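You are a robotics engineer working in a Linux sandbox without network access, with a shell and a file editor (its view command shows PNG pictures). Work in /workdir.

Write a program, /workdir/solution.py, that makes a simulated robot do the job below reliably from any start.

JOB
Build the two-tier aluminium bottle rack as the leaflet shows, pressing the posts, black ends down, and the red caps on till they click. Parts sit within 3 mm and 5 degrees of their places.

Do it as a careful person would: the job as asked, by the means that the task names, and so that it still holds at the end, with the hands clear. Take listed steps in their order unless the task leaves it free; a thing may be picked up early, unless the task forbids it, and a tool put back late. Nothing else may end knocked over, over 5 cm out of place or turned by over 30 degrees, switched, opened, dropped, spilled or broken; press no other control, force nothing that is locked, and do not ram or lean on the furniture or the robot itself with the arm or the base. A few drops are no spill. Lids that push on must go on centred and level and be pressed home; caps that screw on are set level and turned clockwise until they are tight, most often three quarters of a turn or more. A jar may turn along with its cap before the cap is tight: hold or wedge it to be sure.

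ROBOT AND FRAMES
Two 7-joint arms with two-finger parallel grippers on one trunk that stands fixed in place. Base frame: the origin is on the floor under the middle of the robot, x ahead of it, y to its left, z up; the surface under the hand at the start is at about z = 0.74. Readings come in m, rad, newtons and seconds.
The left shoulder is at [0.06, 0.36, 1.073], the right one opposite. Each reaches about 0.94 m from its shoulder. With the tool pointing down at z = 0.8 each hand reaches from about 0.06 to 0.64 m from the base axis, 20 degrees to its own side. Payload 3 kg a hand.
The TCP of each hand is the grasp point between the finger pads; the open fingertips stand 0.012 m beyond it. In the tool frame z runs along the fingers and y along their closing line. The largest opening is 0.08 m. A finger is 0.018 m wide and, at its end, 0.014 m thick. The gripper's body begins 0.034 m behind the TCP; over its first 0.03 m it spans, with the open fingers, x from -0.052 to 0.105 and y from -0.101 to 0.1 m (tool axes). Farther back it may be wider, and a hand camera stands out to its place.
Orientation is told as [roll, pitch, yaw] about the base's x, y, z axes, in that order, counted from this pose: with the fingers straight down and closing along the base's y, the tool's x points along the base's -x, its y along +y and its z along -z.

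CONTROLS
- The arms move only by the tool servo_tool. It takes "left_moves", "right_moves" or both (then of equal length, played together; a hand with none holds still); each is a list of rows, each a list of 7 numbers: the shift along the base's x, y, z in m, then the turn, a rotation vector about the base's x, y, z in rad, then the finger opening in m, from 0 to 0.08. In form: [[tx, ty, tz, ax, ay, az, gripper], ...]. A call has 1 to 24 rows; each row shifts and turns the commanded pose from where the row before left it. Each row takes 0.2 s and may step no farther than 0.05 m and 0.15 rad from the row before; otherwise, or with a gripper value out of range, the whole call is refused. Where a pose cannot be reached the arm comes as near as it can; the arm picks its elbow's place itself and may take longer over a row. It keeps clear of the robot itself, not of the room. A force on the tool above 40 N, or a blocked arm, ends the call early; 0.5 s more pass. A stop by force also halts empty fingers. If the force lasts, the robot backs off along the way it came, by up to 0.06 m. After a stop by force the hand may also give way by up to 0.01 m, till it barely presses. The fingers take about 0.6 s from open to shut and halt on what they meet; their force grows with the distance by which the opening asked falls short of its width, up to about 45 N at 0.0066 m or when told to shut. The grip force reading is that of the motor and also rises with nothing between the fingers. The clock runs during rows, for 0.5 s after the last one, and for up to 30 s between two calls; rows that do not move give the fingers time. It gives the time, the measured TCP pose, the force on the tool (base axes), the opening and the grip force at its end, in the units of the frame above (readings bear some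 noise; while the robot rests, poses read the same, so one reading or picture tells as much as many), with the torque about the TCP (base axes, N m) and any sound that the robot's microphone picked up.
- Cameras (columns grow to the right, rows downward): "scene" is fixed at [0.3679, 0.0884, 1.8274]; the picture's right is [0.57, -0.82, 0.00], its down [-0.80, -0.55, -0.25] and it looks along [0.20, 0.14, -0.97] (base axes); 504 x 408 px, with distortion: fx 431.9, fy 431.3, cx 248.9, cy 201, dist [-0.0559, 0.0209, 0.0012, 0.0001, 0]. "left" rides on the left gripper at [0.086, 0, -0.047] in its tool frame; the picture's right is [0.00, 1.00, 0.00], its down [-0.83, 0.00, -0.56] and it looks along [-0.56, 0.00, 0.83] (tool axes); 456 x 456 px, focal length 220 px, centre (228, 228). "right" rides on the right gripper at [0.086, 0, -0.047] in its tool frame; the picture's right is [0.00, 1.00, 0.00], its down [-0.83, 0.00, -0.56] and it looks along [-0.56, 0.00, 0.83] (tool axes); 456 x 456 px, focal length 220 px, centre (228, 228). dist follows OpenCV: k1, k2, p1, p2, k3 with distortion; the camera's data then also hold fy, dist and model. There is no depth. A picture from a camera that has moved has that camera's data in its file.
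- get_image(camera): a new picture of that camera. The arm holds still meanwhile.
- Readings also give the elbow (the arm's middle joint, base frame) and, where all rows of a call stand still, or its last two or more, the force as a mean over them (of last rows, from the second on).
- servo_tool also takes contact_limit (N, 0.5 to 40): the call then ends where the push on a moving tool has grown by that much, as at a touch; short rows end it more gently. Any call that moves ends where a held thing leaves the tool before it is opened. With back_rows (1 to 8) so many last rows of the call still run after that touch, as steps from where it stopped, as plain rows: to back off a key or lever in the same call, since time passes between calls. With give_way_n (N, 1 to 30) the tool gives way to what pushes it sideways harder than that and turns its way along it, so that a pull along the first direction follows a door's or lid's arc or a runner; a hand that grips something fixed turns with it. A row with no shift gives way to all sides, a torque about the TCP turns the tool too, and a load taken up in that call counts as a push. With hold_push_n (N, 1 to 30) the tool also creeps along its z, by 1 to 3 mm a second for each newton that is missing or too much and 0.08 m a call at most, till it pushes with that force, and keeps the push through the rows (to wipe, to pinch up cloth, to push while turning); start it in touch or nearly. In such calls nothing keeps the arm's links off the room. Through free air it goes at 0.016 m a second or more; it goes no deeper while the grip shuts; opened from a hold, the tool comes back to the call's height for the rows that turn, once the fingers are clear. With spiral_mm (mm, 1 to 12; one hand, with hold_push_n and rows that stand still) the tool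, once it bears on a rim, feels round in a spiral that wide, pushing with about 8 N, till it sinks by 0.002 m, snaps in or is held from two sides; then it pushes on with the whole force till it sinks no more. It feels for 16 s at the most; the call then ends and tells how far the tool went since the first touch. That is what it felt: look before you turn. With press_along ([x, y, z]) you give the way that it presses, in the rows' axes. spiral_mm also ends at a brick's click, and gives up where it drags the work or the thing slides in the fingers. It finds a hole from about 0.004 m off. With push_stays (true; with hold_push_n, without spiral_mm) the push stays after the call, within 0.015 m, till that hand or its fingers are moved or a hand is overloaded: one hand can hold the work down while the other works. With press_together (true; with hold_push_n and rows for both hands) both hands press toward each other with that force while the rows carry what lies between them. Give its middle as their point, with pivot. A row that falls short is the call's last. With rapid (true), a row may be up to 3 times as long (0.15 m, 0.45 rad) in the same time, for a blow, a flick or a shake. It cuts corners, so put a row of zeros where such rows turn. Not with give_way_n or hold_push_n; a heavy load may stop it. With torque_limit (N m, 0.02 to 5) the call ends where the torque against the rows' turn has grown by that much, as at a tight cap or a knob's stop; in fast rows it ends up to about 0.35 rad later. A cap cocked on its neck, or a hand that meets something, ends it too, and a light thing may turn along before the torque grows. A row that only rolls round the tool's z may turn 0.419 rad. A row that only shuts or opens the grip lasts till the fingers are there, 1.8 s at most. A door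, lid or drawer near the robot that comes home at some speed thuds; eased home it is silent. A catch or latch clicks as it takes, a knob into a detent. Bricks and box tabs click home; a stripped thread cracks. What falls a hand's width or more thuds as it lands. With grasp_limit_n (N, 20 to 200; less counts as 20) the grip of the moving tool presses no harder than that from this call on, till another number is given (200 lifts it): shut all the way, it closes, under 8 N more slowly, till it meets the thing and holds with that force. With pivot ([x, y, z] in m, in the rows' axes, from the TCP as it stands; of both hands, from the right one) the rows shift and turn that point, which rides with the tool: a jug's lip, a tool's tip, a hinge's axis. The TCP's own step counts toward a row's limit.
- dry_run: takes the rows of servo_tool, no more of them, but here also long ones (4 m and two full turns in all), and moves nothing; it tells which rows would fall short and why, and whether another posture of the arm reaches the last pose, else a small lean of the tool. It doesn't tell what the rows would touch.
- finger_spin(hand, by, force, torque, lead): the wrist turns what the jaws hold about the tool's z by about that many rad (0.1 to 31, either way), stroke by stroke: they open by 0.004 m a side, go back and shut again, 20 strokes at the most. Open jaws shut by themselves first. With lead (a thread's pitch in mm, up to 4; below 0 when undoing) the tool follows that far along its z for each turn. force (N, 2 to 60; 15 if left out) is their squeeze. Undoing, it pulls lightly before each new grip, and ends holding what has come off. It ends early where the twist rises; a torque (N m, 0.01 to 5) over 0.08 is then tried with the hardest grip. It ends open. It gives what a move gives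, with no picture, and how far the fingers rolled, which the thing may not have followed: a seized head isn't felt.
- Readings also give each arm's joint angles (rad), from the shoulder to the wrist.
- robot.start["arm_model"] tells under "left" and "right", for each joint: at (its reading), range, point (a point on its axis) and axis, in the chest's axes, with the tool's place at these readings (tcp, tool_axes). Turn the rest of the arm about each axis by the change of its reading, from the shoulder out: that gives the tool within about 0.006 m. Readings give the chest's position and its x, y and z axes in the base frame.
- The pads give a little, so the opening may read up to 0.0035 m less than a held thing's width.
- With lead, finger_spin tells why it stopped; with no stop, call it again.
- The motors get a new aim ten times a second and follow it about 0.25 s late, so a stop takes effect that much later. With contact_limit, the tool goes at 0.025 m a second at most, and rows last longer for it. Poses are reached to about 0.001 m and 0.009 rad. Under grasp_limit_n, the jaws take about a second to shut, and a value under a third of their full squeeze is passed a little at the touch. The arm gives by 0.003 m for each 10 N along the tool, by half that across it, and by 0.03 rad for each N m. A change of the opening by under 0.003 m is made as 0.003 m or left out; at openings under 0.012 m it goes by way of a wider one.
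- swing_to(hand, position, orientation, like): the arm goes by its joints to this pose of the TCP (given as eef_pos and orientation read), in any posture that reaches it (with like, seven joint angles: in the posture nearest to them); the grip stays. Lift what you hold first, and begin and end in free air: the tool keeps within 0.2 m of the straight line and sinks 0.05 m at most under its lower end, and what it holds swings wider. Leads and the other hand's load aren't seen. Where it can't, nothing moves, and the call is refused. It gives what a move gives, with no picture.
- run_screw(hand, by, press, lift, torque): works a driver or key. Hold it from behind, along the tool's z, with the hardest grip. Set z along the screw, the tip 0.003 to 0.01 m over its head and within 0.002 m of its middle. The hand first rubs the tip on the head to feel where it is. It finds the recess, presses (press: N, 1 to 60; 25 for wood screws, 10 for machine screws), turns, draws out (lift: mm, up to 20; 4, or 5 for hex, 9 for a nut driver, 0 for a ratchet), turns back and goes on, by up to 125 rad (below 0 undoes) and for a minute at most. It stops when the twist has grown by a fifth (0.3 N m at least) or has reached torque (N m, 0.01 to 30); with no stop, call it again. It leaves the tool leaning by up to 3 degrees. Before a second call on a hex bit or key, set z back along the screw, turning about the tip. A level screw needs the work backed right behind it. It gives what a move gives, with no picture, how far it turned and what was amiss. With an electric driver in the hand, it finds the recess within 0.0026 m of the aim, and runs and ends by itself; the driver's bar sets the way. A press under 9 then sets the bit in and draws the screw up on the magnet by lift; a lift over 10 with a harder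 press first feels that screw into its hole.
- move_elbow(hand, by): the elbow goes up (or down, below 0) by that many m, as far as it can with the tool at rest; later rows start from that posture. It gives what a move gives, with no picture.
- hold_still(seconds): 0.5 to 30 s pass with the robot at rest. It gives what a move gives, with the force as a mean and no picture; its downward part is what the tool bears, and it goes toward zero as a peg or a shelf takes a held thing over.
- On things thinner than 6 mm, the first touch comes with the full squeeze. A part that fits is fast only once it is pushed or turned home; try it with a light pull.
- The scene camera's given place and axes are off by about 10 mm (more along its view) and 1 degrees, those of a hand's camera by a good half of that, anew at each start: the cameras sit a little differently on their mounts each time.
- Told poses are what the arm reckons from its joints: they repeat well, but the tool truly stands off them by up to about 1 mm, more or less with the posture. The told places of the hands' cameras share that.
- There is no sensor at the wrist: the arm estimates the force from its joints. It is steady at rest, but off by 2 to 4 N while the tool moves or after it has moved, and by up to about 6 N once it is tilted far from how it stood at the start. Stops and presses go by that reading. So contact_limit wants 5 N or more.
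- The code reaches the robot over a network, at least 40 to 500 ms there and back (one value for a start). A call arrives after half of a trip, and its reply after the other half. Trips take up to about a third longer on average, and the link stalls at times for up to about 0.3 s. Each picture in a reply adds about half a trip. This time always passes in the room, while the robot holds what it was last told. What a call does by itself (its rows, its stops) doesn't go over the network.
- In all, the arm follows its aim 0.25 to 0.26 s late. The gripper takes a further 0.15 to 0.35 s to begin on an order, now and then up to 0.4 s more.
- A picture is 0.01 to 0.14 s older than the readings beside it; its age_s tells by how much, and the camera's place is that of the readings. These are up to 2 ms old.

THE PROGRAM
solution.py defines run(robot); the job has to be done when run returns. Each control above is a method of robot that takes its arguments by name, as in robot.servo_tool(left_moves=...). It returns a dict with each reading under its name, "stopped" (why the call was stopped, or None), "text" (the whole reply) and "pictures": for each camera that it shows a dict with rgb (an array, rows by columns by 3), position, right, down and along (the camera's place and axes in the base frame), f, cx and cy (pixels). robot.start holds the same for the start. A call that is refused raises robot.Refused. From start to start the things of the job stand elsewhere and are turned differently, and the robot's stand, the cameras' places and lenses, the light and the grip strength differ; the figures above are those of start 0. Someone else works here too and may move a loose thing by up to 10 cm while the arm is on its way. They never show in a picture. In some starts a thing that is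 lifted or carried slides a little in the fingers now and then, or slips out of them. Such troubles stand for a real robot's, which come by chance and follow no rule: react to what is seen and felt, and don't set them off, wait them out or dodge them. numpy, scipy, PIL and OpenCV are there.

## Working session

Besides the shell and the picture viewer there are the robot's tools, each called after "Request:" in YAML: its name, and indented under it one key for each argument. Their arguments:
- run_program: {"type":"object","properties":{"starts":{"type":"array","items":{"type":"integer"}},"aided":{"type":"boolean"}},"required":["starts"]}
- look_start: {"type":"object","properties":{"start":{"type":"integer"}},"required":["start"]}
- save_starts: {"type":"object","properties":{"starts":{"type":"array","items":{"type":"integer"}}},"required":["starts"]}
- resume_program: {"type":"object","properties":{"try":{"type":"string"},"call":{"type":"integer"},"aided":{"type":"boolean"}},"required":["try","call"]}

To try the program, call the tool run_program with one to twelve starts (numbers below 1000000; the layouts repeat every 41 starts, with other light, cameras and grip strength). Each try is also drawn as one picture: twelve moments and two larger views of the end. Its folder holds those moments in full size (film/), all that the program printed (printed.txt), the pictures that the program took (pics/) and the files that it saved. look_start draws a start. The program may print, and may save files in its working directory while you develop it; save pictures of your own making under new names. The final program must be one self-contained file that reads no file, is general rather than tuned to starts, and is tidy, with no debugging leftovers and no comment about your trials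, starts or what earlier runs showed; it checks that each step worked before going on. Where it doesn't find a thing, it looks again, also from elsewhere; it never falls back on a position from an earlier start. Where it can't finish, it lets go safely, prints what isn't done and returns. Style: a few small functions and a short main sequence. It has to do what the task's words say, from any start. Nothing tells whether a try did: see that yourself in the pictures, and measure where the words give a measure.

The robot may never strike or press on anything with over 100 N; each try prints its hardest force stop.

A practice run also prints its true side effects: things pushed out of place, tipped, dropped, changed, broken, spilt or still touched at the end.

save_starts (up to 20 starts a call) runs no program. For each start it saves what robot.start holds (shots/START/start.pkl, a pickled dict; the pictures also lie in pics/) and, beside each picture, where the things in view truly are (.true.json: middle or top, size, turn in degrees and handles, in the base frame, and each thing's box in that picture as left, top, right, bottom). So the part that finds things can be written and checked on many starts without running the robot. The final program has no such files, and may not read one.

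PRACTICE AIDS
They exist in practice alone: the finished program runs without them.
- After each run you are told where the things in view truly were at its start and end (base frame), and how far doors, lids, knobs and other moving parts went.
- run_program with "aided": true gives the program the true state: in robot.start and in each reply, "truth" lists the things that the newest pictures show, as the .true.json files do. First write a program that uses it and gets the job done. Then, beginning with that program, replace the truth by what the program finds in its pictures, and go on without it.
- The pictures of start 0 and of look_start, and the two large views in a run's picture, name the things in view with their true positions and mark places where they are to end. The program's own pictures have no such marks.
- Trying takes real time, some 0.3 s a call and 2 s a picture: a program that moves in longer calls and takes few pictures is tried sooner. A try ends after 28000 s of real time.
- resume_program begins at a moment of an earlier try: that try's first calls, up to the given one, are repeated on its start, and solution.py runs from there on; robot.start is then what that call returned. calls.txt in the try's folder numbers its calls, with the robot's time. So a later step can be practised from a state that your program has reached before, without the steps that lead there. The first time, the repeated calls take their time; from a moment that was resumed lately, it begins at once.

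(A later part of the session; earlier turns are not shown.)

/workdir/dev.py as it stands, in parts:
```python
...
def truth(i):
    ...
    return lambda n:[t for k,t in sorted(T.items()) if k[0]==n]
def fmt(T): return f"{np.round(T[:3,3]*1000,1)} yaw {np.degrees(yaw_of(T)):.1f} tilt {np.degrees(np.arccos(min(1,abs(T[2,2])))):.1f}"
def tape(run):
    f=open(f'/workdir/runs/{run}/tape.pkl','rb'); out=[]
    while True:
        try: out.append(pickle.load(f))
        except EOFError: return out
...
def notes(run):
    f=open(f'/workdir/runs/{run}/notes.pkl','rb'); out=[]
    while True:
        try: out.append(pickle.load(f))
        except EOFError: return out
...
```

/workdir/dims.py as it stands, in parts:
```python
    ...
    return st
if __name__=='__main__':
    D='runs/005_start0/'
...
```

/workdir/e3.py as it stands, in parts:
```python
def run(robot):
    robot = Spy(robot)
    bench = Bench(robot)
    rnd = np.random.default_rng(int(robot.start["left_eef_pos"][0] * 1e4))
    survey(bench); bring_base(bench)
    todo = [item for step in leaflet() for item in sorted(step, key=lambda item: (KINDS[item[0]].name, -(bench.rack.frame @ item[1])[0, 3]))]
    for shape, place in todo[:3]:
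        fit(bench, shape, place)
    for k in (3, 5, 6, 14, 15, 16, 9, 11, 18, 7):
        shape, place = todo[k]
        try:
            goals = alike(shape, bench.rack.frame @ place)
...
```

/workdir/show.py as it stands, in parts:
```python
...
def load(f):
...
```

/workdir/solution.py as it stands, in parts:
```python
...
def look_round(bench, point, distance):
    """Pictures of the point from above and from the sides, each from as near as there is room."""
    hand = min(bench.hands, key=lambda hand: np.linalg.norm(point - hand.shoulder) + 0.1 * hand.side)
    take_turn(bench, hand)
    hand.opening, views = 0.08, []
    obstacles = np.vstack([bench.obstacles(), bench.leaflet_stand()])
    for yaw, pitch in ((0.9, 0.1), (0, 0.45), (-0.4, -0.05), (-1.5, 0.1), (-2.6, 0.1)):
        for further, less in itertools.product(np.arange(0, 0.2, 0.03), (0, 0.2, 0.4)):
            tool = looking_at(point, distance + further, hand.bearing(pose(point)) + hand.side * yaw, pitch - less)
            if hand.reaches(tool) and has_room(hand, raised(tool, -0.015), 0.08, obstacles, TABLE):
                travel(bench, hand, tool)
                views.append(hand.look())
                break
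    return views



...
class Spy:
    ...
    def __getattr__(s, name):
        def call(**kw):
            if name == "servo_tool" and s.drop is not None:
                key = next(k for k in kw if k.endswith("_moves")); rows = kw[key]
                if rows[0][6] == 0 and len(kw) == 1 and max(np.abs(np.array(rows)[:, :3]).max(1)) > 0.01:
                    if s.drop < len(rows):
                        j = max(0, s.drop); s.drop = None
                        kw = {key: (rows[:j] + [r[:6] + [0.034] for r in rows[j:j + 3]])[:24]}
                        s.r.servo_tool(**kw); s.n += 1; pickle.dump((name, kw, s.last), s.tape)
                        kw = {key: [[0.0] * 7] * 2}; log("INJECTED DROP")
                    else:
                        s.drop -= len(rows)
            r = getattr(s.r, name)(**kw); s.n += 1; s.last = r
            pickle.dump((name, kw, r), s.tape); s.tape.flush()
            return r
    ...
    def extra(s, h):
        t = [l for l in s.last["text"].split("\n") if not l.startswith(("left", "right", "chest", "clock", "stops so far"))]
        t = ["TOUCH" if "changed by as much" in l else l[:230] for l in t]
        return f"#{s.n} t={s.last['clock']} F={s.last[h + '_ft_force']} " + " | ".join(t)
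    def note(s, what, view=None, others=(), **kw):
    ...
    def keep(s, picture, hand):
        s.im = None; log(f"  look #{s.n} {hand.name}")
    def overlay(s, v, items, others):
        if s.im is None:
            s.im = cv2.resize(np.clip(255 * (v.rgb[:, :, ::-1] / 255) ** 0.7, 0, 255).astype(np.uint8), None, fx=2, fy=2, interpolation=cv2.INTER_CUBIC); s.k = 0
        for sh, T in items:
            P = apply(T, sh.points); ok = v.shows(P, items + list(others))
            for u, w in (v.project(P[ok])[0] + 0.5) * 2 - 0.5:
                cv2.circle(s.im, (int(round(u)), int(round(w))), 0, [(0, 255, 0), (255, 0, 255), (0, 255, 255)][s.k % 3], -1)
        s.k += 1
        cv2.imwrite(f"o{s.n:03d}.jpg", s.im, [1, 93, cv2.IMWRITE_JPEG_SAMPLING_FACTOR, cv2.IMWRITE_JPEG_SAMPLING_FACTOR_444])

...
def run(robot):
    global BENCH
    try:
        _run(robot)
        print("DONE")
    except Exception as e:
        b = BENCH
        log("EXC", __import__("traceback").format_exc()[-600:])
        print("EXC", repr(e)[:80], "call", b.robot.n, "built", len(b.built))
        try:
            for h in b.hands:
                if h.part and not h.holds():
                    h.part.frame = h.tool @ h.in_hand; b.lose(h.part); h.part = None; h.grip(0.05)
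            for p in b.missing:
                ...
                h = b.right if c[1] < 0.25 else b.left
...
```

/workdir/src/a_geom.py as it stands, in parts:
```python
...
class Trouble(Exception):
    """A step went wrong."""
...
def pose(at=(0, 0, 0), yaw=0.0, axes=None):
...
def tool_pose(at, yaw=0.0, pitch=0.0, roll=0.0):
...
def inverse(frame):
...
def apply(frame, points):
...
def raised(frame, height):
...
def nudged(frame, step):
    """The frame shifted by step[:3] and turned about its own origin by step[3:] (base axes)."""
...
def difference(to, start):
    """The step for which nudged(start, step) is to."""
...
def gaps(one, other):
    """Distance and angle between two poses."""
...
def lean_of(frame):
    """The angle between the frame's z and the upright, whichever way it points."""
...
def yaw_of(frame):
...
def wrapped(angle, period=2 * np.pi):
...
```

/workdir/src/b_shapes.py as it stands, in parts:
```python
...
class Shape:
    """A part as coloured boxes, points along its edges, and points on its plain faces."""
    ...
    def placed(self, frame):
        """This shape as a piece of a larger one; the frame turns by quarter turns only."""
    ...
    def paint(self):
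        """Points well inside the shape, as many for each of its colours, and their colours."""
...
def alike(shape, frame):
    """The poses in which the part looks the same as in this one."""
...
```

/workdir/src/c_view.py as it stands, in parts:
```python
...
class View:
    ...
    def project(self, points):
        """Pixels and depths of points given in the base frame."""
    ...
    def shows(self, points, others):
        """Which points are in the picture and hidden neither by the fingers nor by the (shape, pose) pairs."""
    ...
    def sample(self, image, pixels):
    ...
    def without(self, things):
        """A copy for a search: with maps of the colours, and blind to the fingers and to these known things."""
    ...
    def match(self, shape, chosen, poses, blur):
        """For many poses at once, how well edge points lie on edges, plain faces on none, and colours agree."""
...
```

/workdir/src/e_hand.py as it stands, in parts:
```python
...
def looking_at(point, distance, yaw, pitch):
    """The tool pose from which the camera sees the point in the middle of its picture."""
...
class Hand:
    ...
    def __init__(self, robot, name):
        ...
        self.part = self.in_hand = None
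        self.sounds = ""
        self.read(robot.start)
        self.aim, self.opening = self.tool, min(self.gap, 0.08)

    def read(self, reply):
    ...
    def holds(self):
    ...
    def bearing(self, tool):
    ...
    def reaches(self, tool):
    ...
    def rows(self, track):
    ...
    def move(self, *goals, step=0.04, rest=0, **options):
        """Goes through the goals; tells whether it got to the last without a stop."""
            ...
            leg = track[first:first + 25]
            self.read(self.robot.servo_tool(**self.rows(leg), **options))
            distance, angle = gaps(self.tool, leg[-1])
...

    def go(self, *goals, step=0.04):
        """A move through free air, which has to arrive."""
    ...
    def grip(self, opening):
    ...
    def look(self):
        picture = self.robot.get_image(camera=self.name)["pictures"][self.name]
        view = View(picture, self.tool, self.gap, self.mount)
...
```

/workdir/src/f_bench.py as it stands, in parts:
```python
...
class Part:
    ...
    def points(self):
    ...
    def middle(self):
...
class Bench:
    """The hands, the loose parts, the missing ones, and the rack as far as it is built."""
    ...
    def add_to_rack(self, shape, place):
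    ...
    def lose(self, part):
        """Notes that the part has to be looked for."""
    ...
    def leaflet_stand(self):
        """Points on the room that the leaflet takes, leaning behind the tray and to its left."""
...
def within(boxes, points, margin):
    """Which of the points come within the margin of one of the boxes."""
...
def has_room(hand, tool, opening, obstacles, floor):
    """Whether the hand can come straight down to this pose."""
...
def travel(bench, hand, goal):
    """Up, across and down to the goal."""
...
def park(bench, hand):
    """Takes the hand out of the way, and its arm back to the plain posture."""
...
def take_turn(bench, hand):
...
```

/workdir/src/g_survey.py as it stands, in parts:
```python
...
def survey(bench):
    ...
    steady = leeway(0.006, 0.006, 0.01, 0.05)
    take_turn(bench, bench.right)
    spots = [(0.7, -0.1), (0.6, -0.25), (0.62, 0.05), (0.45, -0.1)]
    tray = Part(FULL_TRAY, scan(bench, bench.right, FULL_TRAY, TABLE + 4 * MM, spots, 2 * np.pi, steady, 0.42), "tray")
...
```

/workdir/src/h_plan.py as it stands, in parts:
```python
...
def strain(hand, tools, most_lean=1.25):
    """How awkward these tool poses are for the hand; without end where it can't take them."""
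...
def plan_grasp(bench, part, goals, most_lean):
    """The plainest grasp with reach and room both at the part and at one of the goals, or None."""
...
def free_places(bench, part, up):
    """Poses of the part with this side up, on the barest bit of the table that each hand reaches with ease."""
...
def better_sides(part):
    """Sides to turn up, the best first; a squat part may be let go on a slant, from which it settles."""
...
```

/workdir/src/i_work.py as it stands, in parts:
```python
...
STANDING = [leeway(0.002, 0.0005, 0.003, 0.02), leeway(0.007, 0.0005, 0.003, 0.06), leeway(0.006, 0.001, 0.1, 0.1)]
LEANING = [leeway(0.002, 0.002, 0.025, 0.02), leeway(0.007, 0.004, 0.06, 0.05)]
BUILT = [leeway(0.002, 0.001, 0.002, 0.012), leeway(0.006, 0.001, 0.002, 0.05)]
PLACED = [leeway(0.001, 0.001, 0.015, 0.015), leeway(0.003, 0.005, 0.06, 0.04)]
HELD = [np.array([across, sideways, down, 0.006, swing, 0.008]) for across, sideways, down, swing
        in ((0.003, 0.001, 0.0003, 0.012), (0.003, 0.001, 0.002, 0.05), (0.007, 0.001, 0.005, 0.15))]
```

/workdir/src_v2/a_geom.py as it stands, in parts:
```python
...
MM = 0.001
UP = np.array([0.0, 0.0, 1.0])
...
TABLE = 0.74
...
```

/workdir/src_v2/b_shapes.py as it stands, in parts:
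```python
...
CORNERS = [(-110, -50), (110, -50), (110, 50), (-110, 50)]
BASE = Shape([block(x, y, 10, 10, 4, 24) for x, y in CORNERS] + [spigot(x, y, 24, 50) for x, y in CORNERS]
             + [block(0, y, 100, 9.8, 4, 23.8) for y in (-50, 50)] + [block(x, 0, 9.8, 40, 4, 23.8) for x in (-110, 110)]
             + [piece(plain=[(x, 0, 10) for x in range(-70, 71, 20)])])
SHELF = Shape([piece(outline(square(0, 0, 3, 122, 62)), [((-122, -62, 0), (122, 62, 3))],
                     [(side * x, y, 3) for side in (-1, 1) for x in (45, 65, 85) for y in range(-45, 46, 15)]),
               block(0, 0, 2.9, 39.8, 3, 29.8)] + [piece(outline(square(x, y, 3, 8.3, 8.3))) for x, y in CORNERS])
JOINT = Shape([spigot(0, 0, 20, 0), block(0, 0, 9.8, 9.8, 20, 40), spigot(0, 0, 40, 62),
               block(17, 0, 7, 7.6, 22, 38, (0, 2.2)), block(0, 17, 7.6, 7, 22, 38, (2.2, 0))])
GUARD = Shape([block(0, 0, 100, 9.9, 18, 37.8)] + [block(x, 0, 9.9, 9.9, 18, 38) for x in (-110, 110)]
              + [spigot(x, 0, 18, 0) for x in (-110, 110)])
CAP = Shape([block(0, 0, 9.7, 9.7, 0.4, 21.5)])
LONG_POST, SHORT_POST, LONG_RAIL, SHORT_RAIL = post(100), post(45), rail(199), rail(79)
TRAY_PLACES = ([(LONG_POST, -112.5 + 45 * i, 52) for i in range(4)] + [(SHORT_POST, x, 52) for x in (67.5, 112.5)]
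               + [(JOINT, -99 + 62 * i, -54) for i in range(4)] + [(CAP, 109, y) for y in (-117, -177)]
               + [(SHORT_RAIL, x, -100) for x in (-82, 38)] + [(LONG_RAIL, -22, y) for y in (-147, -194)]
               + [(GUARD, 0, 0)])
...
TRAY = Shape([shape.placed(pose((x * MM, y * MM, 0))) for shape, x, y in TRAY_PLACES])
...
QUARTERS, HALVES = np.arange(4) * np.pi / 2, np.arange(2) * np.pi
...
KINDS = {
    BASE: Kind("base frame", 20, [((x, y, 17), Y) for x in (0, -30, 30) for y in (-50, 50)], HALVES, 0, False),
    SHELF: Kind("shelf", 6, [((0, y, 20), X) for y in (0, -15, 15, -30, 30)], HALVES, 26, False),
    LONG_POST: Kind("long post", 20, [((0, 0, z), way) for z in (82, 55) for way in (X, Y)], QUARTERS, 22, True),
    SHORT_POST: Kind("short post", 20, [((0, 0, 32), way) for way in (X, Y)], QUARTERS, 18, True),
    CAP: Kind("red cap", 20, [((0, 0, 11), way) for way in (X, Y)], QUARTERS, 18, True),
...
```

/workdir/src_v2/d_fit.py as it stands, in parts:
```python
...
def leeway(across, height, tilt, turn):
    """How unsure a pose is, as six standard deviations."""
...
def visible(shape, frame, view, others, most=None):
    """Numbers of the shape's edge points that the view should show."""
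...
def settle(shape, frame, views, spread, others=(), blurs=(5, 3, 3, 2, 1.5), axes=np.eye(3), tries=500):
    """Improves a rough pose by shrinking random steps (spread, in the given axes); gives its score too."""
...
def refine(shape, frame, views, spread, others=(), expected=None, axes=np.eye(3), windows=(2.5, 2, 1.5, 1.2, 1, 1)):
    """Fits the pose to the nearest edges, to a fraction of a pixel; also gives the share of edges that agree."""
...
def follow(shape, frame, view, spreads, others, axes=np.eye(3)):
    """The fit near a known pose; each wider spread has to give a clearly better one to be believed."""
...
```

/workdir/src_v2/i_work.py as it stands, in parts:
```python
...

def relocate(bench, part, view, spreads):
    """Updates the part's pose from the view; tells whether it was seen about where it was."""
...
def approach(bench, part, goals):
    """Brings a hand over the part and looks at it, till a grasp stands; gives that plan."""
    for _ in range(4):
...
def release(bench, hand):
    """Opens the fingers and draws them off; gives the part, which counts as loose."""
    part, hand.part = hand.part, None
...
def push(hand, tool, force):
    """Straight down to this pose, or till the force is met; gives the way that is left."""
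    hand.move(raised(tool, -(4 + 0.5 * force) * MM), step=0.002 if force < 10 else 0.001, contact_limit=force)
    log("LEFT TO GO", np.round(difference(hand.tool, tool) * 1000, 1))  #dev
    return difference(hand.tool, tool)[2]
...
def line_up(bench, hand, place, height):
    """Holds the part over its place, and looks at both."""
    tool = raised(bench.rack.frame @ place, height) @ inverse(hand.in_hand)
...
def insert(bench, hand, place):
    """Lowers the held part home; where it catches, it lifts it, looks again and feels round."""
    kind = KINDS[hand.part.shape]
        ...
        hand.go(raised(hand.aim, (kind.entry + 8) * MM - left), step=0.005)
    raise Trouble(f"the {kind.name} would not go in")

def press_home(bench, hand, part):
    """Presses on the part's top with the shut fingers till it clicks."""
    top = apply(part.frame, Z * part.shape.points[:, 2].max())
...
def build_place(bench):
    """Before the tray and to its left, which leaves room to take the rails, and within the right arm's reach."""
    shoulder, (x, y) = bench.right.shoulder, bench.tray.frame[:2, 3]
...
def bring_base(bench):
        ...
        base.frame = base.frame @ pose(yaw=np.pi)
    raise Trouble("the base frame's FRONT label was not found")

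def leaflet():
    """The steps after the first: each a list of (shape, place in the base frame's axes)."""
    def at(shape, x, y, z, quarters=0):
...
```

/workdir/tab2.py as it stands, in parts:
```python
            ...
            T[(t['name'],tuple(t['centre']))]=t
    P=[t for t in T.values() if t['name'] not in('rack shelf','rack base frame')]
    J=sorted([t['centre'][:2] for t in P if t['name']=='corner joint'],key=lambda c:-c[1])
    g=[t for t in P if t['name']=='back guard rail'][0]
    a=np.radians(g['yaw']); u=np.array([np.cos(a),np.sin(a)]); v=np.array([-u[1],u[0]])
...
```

```bash
cd /workdir && git status >/dev/null 2>&1; rm src/j_seek.py.bak 2>/dev/null; cp src/j_seek.py /tmp/j_old.py; cat >> src/i_work.py <<'E'


def enough(shape):
    """The share of its edges that a part shows where it truly is; those of black or crowded shapes are faint."""
    return 0.52 if shape in KINDS and shape is not JOINT else 0.35


def relocate(bench, part, view, spreads):
    """Updates the part's pose from the view; it has to be about where it was."""
    others = bench.things(without=part)
    support, frame = follow(part.shape, part.frame, view, spreads, others)
    log("relocate", part.name, round(support, 2), fmt(frame), np.round(difference(frame, part.frame) * 1000, 1))  #dev
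    bench.robot.overlay(view, [(part.shape, frame)], others)  #dev
    bench.robot.note("relocate", view=view, kind=part.name, frame=frame, others=others)  #dev
    if support < enough(part.shape):
        bench.lose(part)
        raise Trouble(f"the {part.name} is not where it was")
    part.frame = frame


def check_hold(bench, hand, view):
    """Updates how the part sits in the fingers; small changes after the first sight are averaged."""
    part, axes = hand.part, hand.tool[:3, :3]
    others = bench.things(without=part)
    pivot = pose(hand.in_hand[:3, :3].T @ hand.in_hand[:3, 3])
    shape, frame = Shape([part.shape.placed(pivot)]), hand.tool @ hand.in_hand @ inverse(pivot)
    support, found = follow(shape, frame, view, HELD, others, axes)
    log("hold", round(support, 2), np.round(np.kron(np.eye(2), axes.T) @ difference(found, frame) * 1000, 1))  #dev
    bench.robot.overlay(view, [(shape, found)], others)  #dev
    bench.robot.note("hold", view=view, kind=part.name, frame=found @ pivot, others=others)  #dev
    if support > enough(part.shape):
        distance, angle = gaps(found, frame)
        gain = 0.6 if hand.seen and distance < 1.5 * MM and angle < 0.025 else 1
        hand.in_hand, hand.seen = inverse(hand.tool) @ nudged(frame, gain * difference(found, frame)) @ pivot, True


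def approach(bench, part, plan, replan):
    """Brings a hand over the part and looks at it, till a grasp stands; gives that plan."""
    for _ in range(4):
        hand, tool = plan.hand, part.frame @ plan.grasp @ plan.skew
        log("PICK", part.name, hand.name, fmt(plan.grasp), np.round(difference(plan.skew, np.eye(4))[3:], 2), plan.opening, "leans", round(lean_of(tool), 2), round(lean_of(plan.goal @ plan.grasp), 2), "goal", fmt(plan.goal))  #dev
        take_turn(bench, hand)
        hand.opening = plan.opening
        travel(bench, hand, raised(tool, 0.045))
        relocate(bench, part, hand.look(), LEANING if part.strayed or part.shape is SHELF else STANDING)
        if gaps(part.frame @ plan.grasp @ plan.skew, tool)[0] < 0.004:
            return plan
        plan = replan() or plan
    raise Trouble(f"the {part.name} can't be seen clearly")


def pick(bench, part, plan):
    """From above the part: takes it and lifts it clear."""
    hand, tool, skew = plan.hand, part.frame @ plan.grasp @ plan.skew, gaps(plan.skew, np.eye(4))[1]
    hand.go(raised(tool, 0.03))
    if hand.move(tool, step=0.005, contact_limit=8) or gaps(hand.tool, tool)[0] < 0.003:
        hand.grip(0)
    if hand.opening or not hand.holds() or abs(hand.gap - plan.width) > (3 + 20 * skew) * MM:
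        hand.grip(plan.opening)
        bench.lose(part)
        raise Trouble(f"the fingers missed the {part.name}")
    bench.loose.remove(part)
    hand.part, hand.seen, hand.sounds = part, False, ""
    hand.in_hand = inverse(plan.grasp) if skew else inverse(hand.tool) @ part.frame
    hand.go(raised(hand.aim, 0.025 + 0.13 * lean_of(plan.skew)), step=0.008)
    check_hold(bench, hand, hand.look())


def release(bench, hand):
    """Opens the fingers and draws them off; gives the part, which counts as loose."""
    part, hand.part = hand.part, None
    part.frame, part.clicked = hand.tool @ hand.in_hand, "snap" in hand.sounds
    bench.loose.append(part)
    hand.grip(hand.gap + 10 * MM)
    hand.go(raised(hand.aim, 0.05), step=0.015)
    return part


def push(hand, tool, force):
    """Straight down to this pose, or till the force is met; gives the way that is left."""
    hand.move(raised(tool, -(4 + 0.5 * force) * MM), step=0.002 if force < 10 else 0.001, contact_limit=force)
    log("LEFT TO GO", np.round(difference(hand.tool, tool) * 1000, 1))  #dev
    return difference(hand.tool, tool)[2]


def set_down(bench, hand, goal):
    """Puts the held part on the table; gives it."""
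    travel(bench, hand, raised(goal, 0.035) @ inverse(hand.in_hand))
    check_hold(bench, hand, hand.look())
    hand.go(raised(goal, 0.012 if hand.seen else 0.03) @ inverse(hand.in_hand))
    push(hand, goal @ inverse(hand.in_hand), 6)
    return release(bench, hand)


def errands(bench, shape, goals):
    """What may be done to get such a part to the goals: (part, goals, the hand's lean there, whether that is all)."""
    parts = sorted((part for part in bench.loose if part.shape is shape), key=lambda part: part.frame[0, 3])
    for group in ([part for part in parts if part.strayed], [part for part in parts if not part.strayed]):
        for part in group:
            yield part, goals, 0.55, True
        for part in group:
            for up in better_sides(part):
                yield part, free_places(bench, part, up), 1.0, False


def fetch(bench, shape, goals):
    """Takes up such a part for one of the goals, turning it over first where need be; gives the plan."""
    for _ in range(5):
        for part, places, lean, direct in errands(bench, shape, goals):
            plan = plan_grasp(bench, part, places, lean)
            if plan:
                break
        else:
            break
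        plan = approach(bench, part, plan, lambda: plan_grasp(bench, part, places, lean))
        pick(bench, part, plan)
        if direct:
            return plan
        set_down(bench, plan.hand, plan.goal).strayed = True
        if not plan.hand.seen or lean_of(plan.goal) % (np.pi / 2 - 0.01) > 0.1:
            seek(bench, part)
    for part in [part for part in bench.loose if part.shape is shape]:
        bench.lose(part)
    raise Trouble(f"no {KINDS[shape].name} can be taken")

E
cat > src/k_build.py <<'E'

# ---------------------------------------------------------------- building

def line_up(bench, hand, place, height):
    """Holds the part over its place, and looks at both."""
    tool = raised(bench.rack.frame @ place, height) @ inverse(hand.in_hand)
    hides_rack = hand.part.shape is SHELF
    if hides_rack and height > 0.05:
        tool = raised(tool, 0.075) @ pose((-0.07, 0, 0))
    if gaps(tool, hand.tool)[0] > 0.05:
        travel(bench, hand, tool)
    else:
        hand.go(tool)
    view = hand.look()
    check_hold(bench, hand, view)
    if height > 0.05 or not hides_rack:
        relocate(bench, bench.rack, view, BUILT)


def insert(bench, hand, place):
    """Lowers the held part home; where it catches, it lifts it, looks again and feels round."""
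    kind = KINDS[hand.part.shape]
    line_up(bench, hand, place, kind.entry + 33 * MM)
    for attempt in range(4):
        line_up(bench, hand, place, kind.entry + 8 * MM)
        if not hand.seen:
            raise Trouble(f"the {kind.name} does not sit in the fingers as it should")
        seat = bench.rack.frame @ place @ inverse(hand.in_hand)
        hand.go(raised(seat, kind.entry + 3 * MM), raised(seat, kind.entry + 3 * MM))
        left = push(hand, seat, 8)
        if left > 1.5 * MM or kind.clicks and "snap" not in hand.sounds:
            left = push(hand, seat, 15)
        if attempt > 1 and left > kind.entry - 5 * MM:
            hand.move(hand.aim, rest=2, hold_push_n=10, spiral_mm=2 + attempt, press_along=[0, 0, -1])
            hand.aim, seat[:2, 3] = hand.tool, hand.tool[:2, 3]
            left = push(hand, seat, 15)
        if kind.clicks and "snap" not in hand.sounds and left < kind.entry - 5 * MM:
            left = push(hand, seat, 22)
        if left < (6 if kind.clicks else 2.5) * MM or kind.clicks and "snap" in hand.sounds:
            return
        hand.go(raised(hand.aim, kind.entry + 8 * MM - left), step=0.005)
    raise Trouble(f"the {kind.name} would not go in")


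def press_home(bench, hand, part):
    """Presses on the part's top with the shut fingers till it clicks."""
    top = apply(part.frame, Z * part.shape.points[:, 2].max())
    tool = min((tool_pose(top + 0.012 * UP, yaw) for yaw in QUARTERS + yaw_of(part.frame)),
               key=lambda tool: strain(hand, tool) + 10 * (not has_room(hand, tool, 0.004, bench.obstacles(part), TABLE)))
    take_turn(bench, hand)
    travel(bench, hand, raised(tool, 0.02))
    hand.grip(0.004)
    hand.go(raised(tool, 0.006))
    hand.sounds = ""
    for force in (18, 26, 33):
        push(hand, tool, force)
        if "snap" in hand.sounds:
            break
    part.clicked = "snap" in hand.sounds
    hand.go(raised(tool, 0.02), step=0.01)
    hand.grip(0.032)


def misfit(bench, part, place):
    """How far the part is from the place across, in height, and in angle."""
    step = min((difference(part.frame, goal) for goal in alike(part.shape, bench.rack.frame @ place)),
               key=lambda step: np.linalg.norm(step[3:]))
    return np.linalg.norm(step[:2]), abs(step[2]), np.linalg.norm(step[3:])


def fit(bench, shape, place):
    """Puts a part of this shape in its place, given in the rack's frame, and checks that it is home."""
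    kind, hand = KINDS[shape], nearest_hand(bench, apply(bench.rack.frame, place[:3, 3]))
    nearly = (3.5 * MM, kind.entry - 5 * MM if kind.clicks else 2.5 * MM, 0.1)
    part = next((part for part in bench.loose if part.shape is shape and np.less(misfit(bench, part, place), nearly).all()), None)
    if part:
        take_turn(bench, hand)
        travel(bench, hand, looking_at(part.middle(), 0.2, 0, 0))
    else:
        plan = fetch(bench, shape, alike(shape, bench.rack.frame @ place))
        hand, place = plan.hand, min(alike(shape, place), key=lambda place: gaps(bench.rack.frame @ place, plan.goal)[1])
        insert(bench, hand, place)
        part = release(bench, hand)
    if kind.clicks and not part.clicked:
        press_home(bench, hand, part)
    view = hand.look()
    relocate(bench, bench.rack, view, BUILT)
    part.frame, part.strayed = bench.rack.frame @ place, True
    relocate(bench, part, view, PLACED)
    log("PLACED", part.name, np.round(difference(part.frame, bench.rack.frame @ place) * 1000, 1), repr(hand.sounds))  #dev
    if not part.clicked and not np.less(misfit(bench, part, place), (3 * MM, 2.5 * MM, 0.08)).all():
        bench.lose(part)
        raise Trouble(f"the {part.name} is not home")
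    bench.loose.remove(part)
    bench.add_to_rack(shape, place)


def build_place(bench):
    """Before the tray and to its left, which leaves room to take the rails, and within the right arm's reach."""
    shoulder, (x, y) = bench.right.shoulder, bench.tray.frame[:2, 3]
    y = min(y + 0.2, shoulder[1] + 0.545)
    x = min(x - 0.32, shoulder[0] - 0.05 + np.sqrt(0.755 ** 2 - (y + 0.11 - shoulder[1]) ** 2))
    return pose((x, y, TABLE), -np.pi / 2)


def bring_base(bench):
    """Sets the base frame down where both hands reach it."""
    plan = fetch(bench, BASE, alike(BASE, build_place(bench)))
    base = set_down(bench, plan.hand, plan.goal)
    base.frame = plan.goal
    relocate(bench, base, plan.hand.look(), BUILT)
    bench.loose.remove(base)
    bench.rack, base.name = base, "rack"
    bench.add_to_rack(BASE, np.eye(4))


def find_front(bench):
    """Turns the rack's axes so that the red FRONT label is on their -y side."""
    rack, hand = bench.rack, bench.right
    take_turn(bench, hand)
    for _ in range(2):
        travel(bench, hand, looking_at(apply(rack.frame, [0, -0.04, 0.02]), 0.2, yaw_of(rack.frame) + np.pi / 2, 0))
        view = hand.look()
        relocate(bench, rack, view, BUILT)
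        face = np.array([[(x, -60, z) for z in range(9, 20)] for x in range(-72, 72)]) * MM
        colours = view.sample(view.rgb, view.project(apply(rack.frame, face))[0])
        red = np.percentile((colours[..., 0] / (colours[..., 1] + 5)).reshape(3, -1), 80, axis=1)
        log("red", red)  #dev
        if red[1] > 1.15 * max(red[0], red[2]):
            return bench.add_to_rack(LABEL, np.eye(4))
        rack.frame = rack.frame @ pose(yaw=np.pi)
    raise Trouble("the base frame's FRONT label was not found")


def leaflet():
    """The steps after the first: each a list of (shape, place in the base frame's axes)."""
    def at(shape, x, y, z, quarters=0):
        return shape, pose(np.array([x, y, z]) * MM, quarters * np.pi / 2)

    return [[at(SHELF, 0, 0, 24)],
            [at(LONG_POST, x, y, 28) for x, y in CORNERS],
            [at(JOINT, x, y, 108, quarters) for quarters, (x, y) in enumerate(CORNERS)],
            [at(SHORT_RAIL, x, 0, 128, 1) for x in (-110, 110)] + [at(LONG_RAIL, 0, y, 128) for y in (-50, 50)],
            [at(SHELF, 0, 0, 148)],
            [at(CAP, x, -50, 152) for x in (-110, 110)] + [at(SHORT_POST, x, 50, 152) for x in (-110, 110)],
            [at(GUARD, 0, 50, 179)]]


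# ---------------------------------------------------------------- trouble, and the main sequence

def let_go(bench):
    """Frees the hands and lifts them; what one still holds is set down on the table."""
    for hand in bench.hands:
        part = hand.part
        if part and not hand.holds():
            part.frame, hand.part = hand.tool @ hand.in_hand, None
            bench.lose(part)
        hand.aim = hand.tool
        if hand.tool[2, 3] < TABLE + 0.25:
            hand.move(raised(hand.tool, 0.04), step=0.01)
        if hand.part:
            places = free_places(bench, part, (hand.tool @ hand.in_hand)[2, :3])
            bench.lose(set_down(bench, hand, min(places, key=lambda place: strain(hand, place @ inverse(hand.in_hand)))))


def persist(bench, step, *arguments):
    """Does the step; after trouble it frees the hands, finds what has strayed, and tries again."""
    for attempt in range(7):
        try:
            if attempt:
                let_go(bench)
                find_missing(bench)
            return step(bench, *arguments)
        except (Trouble, bench.robot.Refused) as trouble:
            print(f"Trouble: {trouble}")
            log("TROUBLE", trouble)  #dev
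    raise Trouble("gave up after several tries")


def finish(bench):
    let_go(bench)
    for hand in bench.hands:
        park(bench, hand)


def run(robot):
    robot = Spy(robot)  #dev
    bench, steps = Bench(robot), leaflet()
    try:
        for step in (survey, bring_base, find_front):
            persist(bench, step)
        for step in steps:
            step.sort(key=lambda item: (KINDS[item[0]].name, -(bench.rack.frame @ item[1])[0, 3]))
            while step:
                persist(bench, fit, *step[0])
                step.pop(0)
        print("The rack is built.")
    except Trouble as trouble:
        print(f"Not done ({trouble}); still to fit:", ", ".join(KINDS[shape].name for step in steps for shape, _ in step))
    with contextlib.suppress(Trouble):
        persist(bench, finish)
E
cat > src/j_seek.py <<'E'

# ---------------------------------------------------------------- finding a part that has strayed

CUBE_TURNS = Rotation.create_group("O")


def nearest_hand(bench, point):
    return min(bench.hands, key=lambda hand: np.linalg.norm(point - hand.shoulder) + 0.08 * hand.side)


def look_round(bench, point, distance):
    """Pictures of the point from above and from the sides, each from as near as there is room."""
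    hand = nearest_hand(bench, point)
    take_turn(bench, hand)
    hand.opening, views = 0.08, []
    obstacles = np.vstack([bench.obstacles(), bench.leaflet_stand()])
    for yaw, pitch in ((1.3, 0.1), (0.5, -0.05), (-0.3, 0.45), (-1.2, 0.0), (-2.1, 0.3), (-3.0, 0.1)):
        for further, less in itertools.product(np.arange(0, 0.2, 0.03), (0, 0.2, -0.25, 0.4)):
            tool = looking_at(point, distance + further, hand.bearing(pose(point)) + hand.side * yaw, pitch - less)
            if hand.reaches(tool) and has_room(hand, raised(tool, -0.015), 0.08, obstacles, TABLE + 0.02):
                travel(bench, hand, tool)
                views.append(hand.look())
                break
    return views


def resting_poses(shape, places, tops, random):
    """Random poses in which the shape may lie at these places: mostly level, on the table or up on other things."""
    count = len(places)
    level = CUBE_TURNS[random.integers(24, size=count)] if shape.half[1] < 0.03 else Rotation.identity(count)
    lean = random.normal(size=(count, 3)) * random.choice([0, 0.12, 0.4], (count, 1))
    turns = Rotation.from_rotvec(np.outer(random.uniform(0, 2 * np.pi, count), UP)) * Rotation.from_rotvec(lean) * level
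    poses = np.tile(np.eye(4, dtype=np.float32), (count, 1, 1))
    poses[:, :3, :3] = turns.as_matrix()
    floors = TABLE + (tops - TABLE) * random.choice([0, 0, 0.1, 0.25, 0.5, 0.85, 1], count)
    poses[:, :3, 3] = np.column_stack([places, floors + np.abs(poses[:, 2, :3]) @ shape.half + 0.002])
    return poses


def distinct(poses, count, each):
    """The first poses of the list, no more than so many at each place."""
    found = []
    for frame in poses:
        if len(found) < count and sum(np.linalg.norm(frame[:3, 3] - other[:3, 3]) < 0.015 for other in found) < each:
            found.append(frame)
    return np.array(found)


def candidates(shape, views, obstacles, hint, scatters):
    """Rough poses of the part round the hint: random ones are scored in all views, and the better ones bred."""
    random = np.random.default_rng(0)
    centred = Shape([shape.placed(pose(-shape.middle))])
    chosen = random.permutation(len(shape.points))

    def cells(places):
        return tuple(np.clip(places[:, :2] * 100 + 100, 0, 199).astype(int).T)

    def scores(poses, blur, most):
        sunk = TABLE - poses[:, 2, 3] - (poses[:, 2, :3] @ centred.points[chosen[:most]].T).min(1)
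        poses[:, 2, 3] += np.maximum(sunk - MM, 0)
        return sum(view.match(centred, chosen[:most], poses, blur) for view in views)

    heights = np.full((200, 200), TABLE)
    np.maximum.at(heights, cells(obstacles), obstacles[:, 2])
    heights, poses = cv2.dilate(heights, np.ones((11, 11))), [pose(hint)]
    for scatter in scatters:
        middles, poses = distinct(poses, 10, 1)[:, :2, 3], []
        for _ in range(12):
            places = random.choice(middles, 20000) + random.normal(size=(20000, 2)) * scatter
            batch = resting_poses(centred, places, heights[cells(places)], random)
            poses.extend(batch[np.argsort(-scores(batch, 4, 30))[:120]])
        poses = np.array(poses)
        for blur, step, keep in ((4, 0.005, 700), (3, 0.004, 400), (3, 0.003, 200), (2, 0.002, 150), (2, 0.002, 100)):
            brood, noise = np.repeat(poses[:, None], 16, 1), random.normal(size=(len(poses), 15, 6)) * step
            turns = Rotation.from_rotvec(1.3 * noise[..., 3:].reshape(-1, 3) / (centred.half.sum() - centred.half))
            brood[:, 1:, :3, :3] = brood[:, 1:, :3, :3] @ turns.as_matrix().reshape(-1, 15, 3, 3)
            brood[:, 1:, :3, 3] += noise[..., :3]
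            merit = scores(brood.reshape(-1, 4, 4), blur, 80).reshape(-1, 16)
            order = np.argsort(-merit.max(1))[:keep]
            poses = brood[order, merit.argmax(1)[order]]
    return [frame.astype(float) @ pose(-shape.middle) for frame in distinct(poses, 9, 3)]


def best_candidate(bench, part, views, hint, scatters):
    """The score and pose at which the part best explains what is not known in the views."""
    others = bench.things(without=part)
    views = [view.without(others) for view in views]
    seeds = [part.frame] + candidates(part.shape, views, bench.obstacles(without=part), hint, scatters)
    return max((settle(part.shape, seed, views, play(part.shape), others, (2, 2, 1.5)) for seed in seeds),
               key=lambda fit: fit[0])


def play(shape):
    turn = 0.002 / shape.half.max()
    return leeway(0.002, 0.002, turn, turn)


def right_way_up(shape, frame, views, others):
    """Of the poses with the same outline, the one whose colours and inner edges agree best; and its support."""
    fits, coloured = [], [view.without(others) for view in views]
    for turn in CUBE_TURNS.as_matrix():
        if np.abs(np.abs(turn) @ shape.half - shape.half).max() < 2 * MM and (shape.half[1] < 0.03 or turn[2, 2] > 0.5):
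            seed = frame @ pose(shape.middle - turn @ shape.middle, axes=turn)
            score, seed = settle(shape, seed, coloured, play(shape) / 2, others, (2, 1.5), tries=200)
            support, found = refine(shape, seed, views, 2 * play(shape), others)
            shown = np.mean([len(visible(shape, found, view, others)) for view in views]) / len(shape.points)
            log("    way", np.round(found[2, :3], 2), round(score, 3), round(support, 3), round(shown, 2))  #dev
            fits.append((score + 2 * shown * (support - 0.35), support, found))
    return max(fits, key=lambda fit: fit[0])[1:]


def seek(bench, part):
    """Looks for the part round where it was, then all over the table; it counts as loose once it is found."""
    bench.lose(part)
    last, (x, y) = part.frame, bench.tray.frame[:2, 3]
    spots = [(x - dx, y + dy) for dx in (0.08, 0.3) for dy in (-0.12, 0.2, 0.5)]
    for spot in [part.middle()[:2]] + sorted(spots, key=lambda spot: np.linalg.norm(spot - last[:2, 3]))[:4]:
        hint = np.array([*spot, TABLE + 0.03])
        views = look_round(bench, hint, 0.26 + part.shape.half.max() / 2)
        score, frame = best_candidate(bench, part, views, hint, (0.08, 0.008)) if len(views) > 1 else (0, None)
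        log("SEEK far", part.name, len(views), round(score, 2), frame is not None and fmt(frame @ pose(part.shape.middle)))  #dev
        far = views  #dev
        if score < 0.22:
            bench.robot.case(bench, part, hint, far, [], frame)  #dev
            continue
        part.frame = frame
        bench.loose.append(part)
        try:
            views = look_round(bench, part.middle(), 0.12 + part.shape.half.max())
        finally:
            bench.loose.remove(part)
        score, frame = best_candidate(bench, part, views, part.middle(), (0.006,))
        support, frame = right_way_up(part.shape, frame, views, bench.things(without=part))
        log("SEEK near", len(views), round(score, 2), round(support, 2), fmt(frame @ pose(part.shape.middle)), np.round(frame[2, :3], 2))  #dev
        bench.robot.case(bench, part, hint, far, views, frame)  #dev
        if score > 0.22 and support > enough(part.shape):
            return take_in(bench, part, frame, last)
        part.frame = last
    raise Trouble(f"the {part.name} can't be found")


def take_in(bench, part, frame, last):
    """Notes where the part was found; what was thought to lie in the same room is missing now."""
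    part.frame, part.strayed = frame, True
    bench.missing.remove(part)
    if part is bench.rack:
        part.frame = pose((*frame[:2, 3], TABLE), yaw_of(last) + wrapped(yaw_of(frame) - yaw_of(last), np.pi))
        return
    for other in list(bench.loose):
        if within(part.shape.boxes, apply(inverse(frame) @ other.frame, other.shape.paint[0]), 0).mean() > 0.15:
            bench.lose(other)
    bench.loose.append(part)


def find_missing(bench):
    """Seeks the missing parts, the largest first."""
    sought = []
    while len(sought) < 8 and (parts := [part for part in bench.missing if part not in sought]):
        sought.append(max(parts, key=lambda part: part.shape.half.sum()))
        with contextlib.suppress(Trouble):
            seek(bench, sought[-1])

E
python3 - <<'E'
def sub(f,a,b,n=1):
    s=open(f).read(); assert a in s,(f,a); open(f,'w').write(s.replace(a,b,n))
sub('/workdir/src/e_hand.py','''        self.sounds = ""
''','''        self.seen, self.sounds = False, ""
''')
sub('/workdir/src/g_survey.py','''    take_turn(bench, bench.right)
''','''    bench.loose, bench.tray = [], None
    take_turn(bench, bench.right)
''')
E
cat > src/z_spy.py <<'E'


import pickle, time, os
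LOG = open("log.txt", "w")
def log(*a):
    print(*a, file=LOG, flush=True)
def fmt(T): return f"{np.round(T[:3,3]*1000,1)} yaw {np.degrees(yaw_of(T)):.1f} tilt {np.degrees(np.arccos(min(1,abs(T[2,2])))):.1f}"
np.set_printoptions(linewidth=200, suppress=True)
def names(things): return [(KINDS[sh].name if sh in KINDS else "rim" if sh is TRAY else "label" if sh is LABEL else "rack", T) for sh, T in things]
class Spy:
    def __init__(s, robot):
        s.r = robot; s.start = robot.start; s.Refused = robot.Refused; s.n = 0; s.last = robot.start; s.k = 0; s.im = None; s.drop = None
        s.notes = open("notes.pkl", "wb")
        s.tape = open("tape.pkl", "wb"); pickle.dump(("start", {}, robot.start), s.tape)
    def __getattr__(s, name):
        def call(**kw):
            if name == "servo_tool" and s.drop is not None:
                key = next(k for k in kw if k.endswith("_moves")); rows = kw[key]
                if rows[0][6] == 0 and len(kw) == 1 and max(np.abs(np.array(rows)[:, :3]).max(1)) > 0.002:
                    if s.drop < len(rows):
                        j = max(0, s.drop); s.drop = None
                        kw = {key: (rows[:j] + [r[:6] + [0.04] for r in rows[j:j + 3]])[:24]}
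                        s.r.servo_tool(**kw); s.n += 1; pickle.dump((name, kw, s.last), s.tape)
                        kw = {key: [[0.0] * 7] * 5}; log("INJECTED DROP")
                    else:
                        s.drop -= len(rows)
            r = getattr(s.r, name)(**kw); s.n += 1; s.last = r
            pickle.dump((name, kw, r), s.tape); s.tape.flush()
            return r
        return call
    def extra(s, h):
        t = [l for l in s.last["text"].split("\n") if not l.startswith(("left", "right", "chest", "clock", "stops so far"))]
        t = ["TOUCH" if "changed by as much" in l else l[:230] for l in t]
        return f"#{s.n} t={s.last['clock']} F={s.last[h + '_ft_force']} " + " | ".join(t)
    def note(s, what, view=None, others=(), **kw):
        if view is not None:
            kw.update(camera=view.camera, others=names(others))
        pickle.dump((what, s.n, kw), s.notes); s.notes.flush()
    def keep(s, view, hand):
        s.im = None; view.n = s.n; view.truth = s.last.get("truth"); log(f"  look #{s.n} {hand.name}")
    def case(s, bench, part, hint, far, near, frame):
        t = None
        if frame is not None:
            words = part.name.split(); m = apply(frame, part.shape.middle)
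            c = [t for v in near + far for t in (v.truth or []) if words[0] in t["name"] and words[-1] in t["name"]]
            t = min(c, key=lambda t: np.linalg.norm(t["centre"] - m), default=None)
            if t: log("   truth", t["centre"], t["yaw"], t["tilt"])
        s.note("case", kind=part.name, hint=hint, truth=t, last=part.frame, found=frame, far=[(v.n, v.camera) for v in far], near=[(v.n, v.camera) for v in near],
               things=names(bench.things(without=part)), built=names(bench.built))
    def overlay(s, v, items, others):
        if s.im is None:
            s.im = cv2.resize(np.clip(255 * (v.rgb[:, :, ::-1] / 255) ** 0.7, 0, 255).astype(np.uint8), None, fx=2, fy=2, interpolation=cv2.INTER_CUBIC); s.k = 0
        for sh, T in items:
            P = apply(T, sh.points); ok = v.shows(P, items + list(others))
            for u, w in (v.project(P[ok])[0] + 0.5) * 2 - 0.5:
                cv2.circle(s.im, (int(round(u)), int(round(w))), 0, [(0, 255, 0), (255, 0, 255), (0, 255, 255)][s.k % 3], -1)
        s.k += 1
        cv2.imwrite(f"o{s.n:03d}.jpg", s.im, [1, 90])

DROPS = 0
_pick, _fit = pick, fit
def pick(bench, part, plan):
    r = bench.robot
    if "rnd" not in r.__dict__: r.rnd = np.random.default_rng(int(abs(r.start["left_eef_pos"][0] * 1e4 + r.start["pictures"]["left"]["rgb"].sum())))
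    r.drop = None
    _pick(bench, part, plan)
    if not part.strayed and r.rnd.random() < DROPS: r.drop = int(r.rnd.integers(0, 18))
_run = run
def run(robot):
    try:
        _run(robot)
    except Exception as e:
        log("EXC", __import__("traceback").format_exc()[-900:])
        print("EXC", repr(e)[:80])
E
cat > plan_all.py <<'E'
from dev import *
import sys
class R: pass
def mk(i):
    r=R(); r.start=pickle.load(open(f'shots/{i}/start.pkl','rb')); b=Bench(r); t=truth(i)
    g=t('back guard rail')
    if not g: return None
    g=g[0]; yaw=np.radians(g['yaw']); yaw=wrapped(yaw+np.pi/2,np.pi)-np.pi/2
    tray=pose((*g['centre'][:2],TABLE+0.004),yaw); b.tray=Part(TRAY,tray,'tray')
    b.loose=[Part(s,tray@pose((x*MM,y*MM,0))) for s,x,y in TRAY_PLACES]
    for n,s in (('rack shelf',SHELF),('rack base frame',BASE)):
        for x in t(n):
            b.loose.append(Part(s,pose(np.array(x['centre'])-UP*x['size'][2]/2,np.radians(x['yaw']))))
    return b
def first(b,shape,goals):
    for part,places,lean,direct in errands(b,shape,goals):
        pl=plan_grasp(b,part,places,lean)
        if pl: return part,pl,direct
    return None,None,None
if __name__=='__main__':
  for i in (map(int,sys.argv[1:]) if sys.argv[1:] else range(40)):
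    b=mk(i)
    if not b: print(i,'no guard'); continue
    t0=time.time(); out=[]
    goal=build_place(b)
    def do(shape,goals):
        if not any(p.shape is shape for p in b.loose): return
        p,pl,direct=first(b,shape,goals)
        if pl is None: out.append(f'NO {KINDS[shape].name};'); return
        l=lean_of(pl.goal@pl.grasp); s=gaps(pl.skew,np.eye(4))[1]
        if l>0.35 or s or not direct or pl.width>0.021: out.append(f'{p.name[:7]} {pl.hand.name[0]} {l:.1f} s{s:.1f} {np.round(pl.grasp[:3,3]*1000).astype(int)}{"" if direct else " TURN"};')
        b.loose.remove(p)
    do(BASE,alike(BASE,goal))
    b.rack=Part(BASE,goal); b.add_to_rack(BASE,np.eye(4))
    for step in leaflet():
        for shape, place in sorted(step, key=lambda item: (KINDS[item[0]].name, -(b.rack.frame @ item[1])[0, 3])):
            do(shape,alike(shape,goal@place))
            b.add_to_rack(shape,place)
    print(i,f'{time.time()-t0:.0f}s',' '.join(out).replace('  ',' ').replace('  ',' '),flush=True)
E
./build.sh; (python3 plan_all.py $(seq 0 19) > p1.txt 2>&1 &  python3 plan_all.py $(seq 20 39) > p2.txt 2>&1; wait); cat p1.txt p2.txt | cut -c1-260
```

```text
1498 solution.py
0 1s 
1 1s 
2 1s 
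3 1s 
4 1s 
5 1s 
6 1s 
7 1s 
8 1s 
9 1s 
10 1s 
11 1s 
12 1s 
13 1s 
14 1s 
15 1s 
16 1s 
17 1s 
18 1s 
19 1s 
20 1s 
21 1s 
22 1s long po r 0.4 s0.0 [ 0 0 82];
23 1s 
24 1s 
25 1s 
26 1s 
27 1s 
28 1s 
29 1s 
30 1s long po r 0.4 s0.0 [ 0 0 90];
31 1s shelf l 0.0 s0.3 [ 0 0 26];
32 1s 
33 1s 
34 1s 
35 1s 
36 1s 
37 1s shelf l 0.0 s0.1 [ 0 0 20];
38 1s 
39 1s 
```

Request:
run_program:
  starts: [31,8]

```text
start 31: the program ran to its end; ended at 630 s after 355 calls; force stops 0; side effects: none; picture: runs/016_start31/film.png
truly, at the start (base frame, m): rack base frame middle [0.633, 0.301, 0.765], turned -88.0 degrees; rack shelf middle [0.561, 0.614, 0.769], turned 176.0 degrees; rack shelf middle [0.856, 0.634, 0.77], turned -161.0 degrees; corner joint middle [0.71, 0.033, 0.775], turned -88.0 degrees; corner joint middle [0.713, -0.029, 0.775], turned -88.0 degrees; corner joint middle [0.716, -0.091, 0.775], turned -88.0 degrees; corner joint middle [0.718, -0.153, 0.775], turned -88.0 degrees; long rail middle [0.613, -0.042, 0.754], turned -88.0 degrees; short rail middle [0.658, 0.02, 0.754], turned -88.0 degrees; long rail middle [0.566, -0.044, 0.754], turned -88.0 degrees; short rail middle [0.663, -0.1, 0.754], turned -88.0 degrees; back guard rail middle [0.761, -0.057, 0.763], turned -88.0 degrees; long post middle [0.808, 0.057, 0.794], turned -88.0 degrees; long post middle [0.81, 0.012, 0.794], turned -88.0 degrees; long post middle [0.812, -0.033, 0.794], turned -88.0 degrees; long post middle [0.814, -0.078, 0.794], turned -88.0 degrees
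truly, at the end (base frame, m): rack base frame middle [0.442, 0.141, 0.765], turned -90.0 degrees; rack shelf middle [0.442, 0.14, 0.779], turned -90.0 degrees; rack shelf middle [0.857, 0.634, 0.77], turned -161.0 degrees; corner joint middle [0.486, 0.038, 0.879], turned 90.0 degrees; corner joint middle [0.484, 0.244, 0.879], turned -180.0 degrees; corner joint middle [0.399, 0.037, 0.879], turned 1.0 degrees; corner joint middle [0.398, 0.243, 0.879], turned -89.0 degrees; long rail middle [0.392, 0.14, 0.878], turned -90.0 degrees; short rail middle [0.442, 0.031, 0.878], turned -179.0 degrees; long rail middle [0.492, 0.141, 0.878], turned -89.0 degrees; short rail middle [0.44, 0.251, 0.878], turned -179.0 degrees; back guard rail middle [0.761, -0.057, 0.763], turned -88.0 degrees; long post middle [0.492, 0.031, 0.818], turned -90.0 degrees; long post middle [0.491, 0.251, 0.818], turned -89.0 degrees; long post middle [0.392, 0.03, 0.818], turned -90.0 degrees; long post middle [0.391, 0.25, 0.818], turned -90.0 degrees
Trouble: the fingers missed the shelf
Trouble: no shelf can be taken
Trouble: no shelf can be taken
Trouble: no shelf can be taken
Trouble: no shelf can be taken
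Trouble: no shelf can be taken
Trouble: no shelf can be taken
Not done (gave up after several tries); still to fit: shelf, red cap, red cap, short post, short post, guard rail

start 8: the program ran to its end; ended at 829 s after 478 calls; force stops 0; side effects: none; picture: runs/016_start8/film.png
truly, at the start (base frame, m): rack base frame middle [0.691, 0.294, 0.765], turned 140.0 degrees; rack shelf middle [0.556, 0.611, 0.768], turned 120.0 degrees; rack shelf middle [0.828, 0.637, 0.77], turned 162.0 degrees; corner joint middle [0.72, 0.068, 0.775], turned -91.0 degrees; corner joint middle [0.719, 0.006, 0.775], turned -91.0 degrees; corner joint middle [0.718, -0.056, 0.775], turned -91.0 degrees; corner joint middle [0.717, -0.118, 0.775], turned -91.0 degrees; long rail middle [0.619, 0.0, 0.754], turned -91.0 degrees; short rail middle [0.667, 0.059, 0.754], turned -91.0 degrees; long rail middle [0.572, 0.001, 0.754], turned -91.0 degrees; short rail middle [0.665, -0.061, 0.754], turned -91.0 degrees; back guard rail middle [0.766, -0.024, 0.763], turned -91.0 degrees; long post middle [0.82, 0.087, 0.794], turned -91.0 degrees; long post middle [0.819, 0.042, 0.794], turned -91.0 degrees; long post middle [0.818, -0.003, 0.794], turned -91.0 degrees; long post middle [0.817, -0.048, 0.794], turned -91.0 degrees
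truly, at the end (base frame, m): rack base frame middle [0.401, 0.177, 0.765], turned 91.0 degrees; rack shelf middle [0.402, 0.177, 0.779], turned 91.0 degrees; rack shelf middle [0.402, 0.177, 0.903], turned -89.0 degrees; corner joint middle [0.357, 0.28, 0.879], turned -89.0 degrees; corner joint middle [0.361, 0.074, 0.879], turned 1.0 degrees; corner joint middle [0.443, 0.281, 0.879], turned -179.0 degrees; corner joint middle [0.447, 0.075, 0.879], turned 91.0 degrees; short rail middle [0.399, 0.288, 0.878], turned -179.0 degrees; back guard rail middle [0.352, 0.177, 0.938], turned -89.0 degrees; long post middle [0.35, 0.286, 0.818], turned 91.0 degrees; short post middle [0.349, 0.287, 0.915], turned -89.0 degrees; red end cap middle [0.45, 0.288, 0.903], turned -89.0 degrees; short post middle [0.354, 0.067, 0.915], turned -89.0 degrees; red end cap middle [0.454, 0.068, 0.903], turned -89.0 degrees; yellow t-shirt middle [0.643, -0.32, 0.772], its own corners (two of the hem, then the upper outer ends) [[0.564, -0.325, 0.741], [0.636, -0.317, 0.741], [0.693, -0.419, 0.741], [0.588, -0.244, 0.741]], the middle of its top edge [0.727, -0.343, 0.745], 20% lying open; blue shelf tray middle [0.712, 0.626, 0.749], turned -92.0 degrees
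Trouble: the base frame is not where it was
The rack is built.
```

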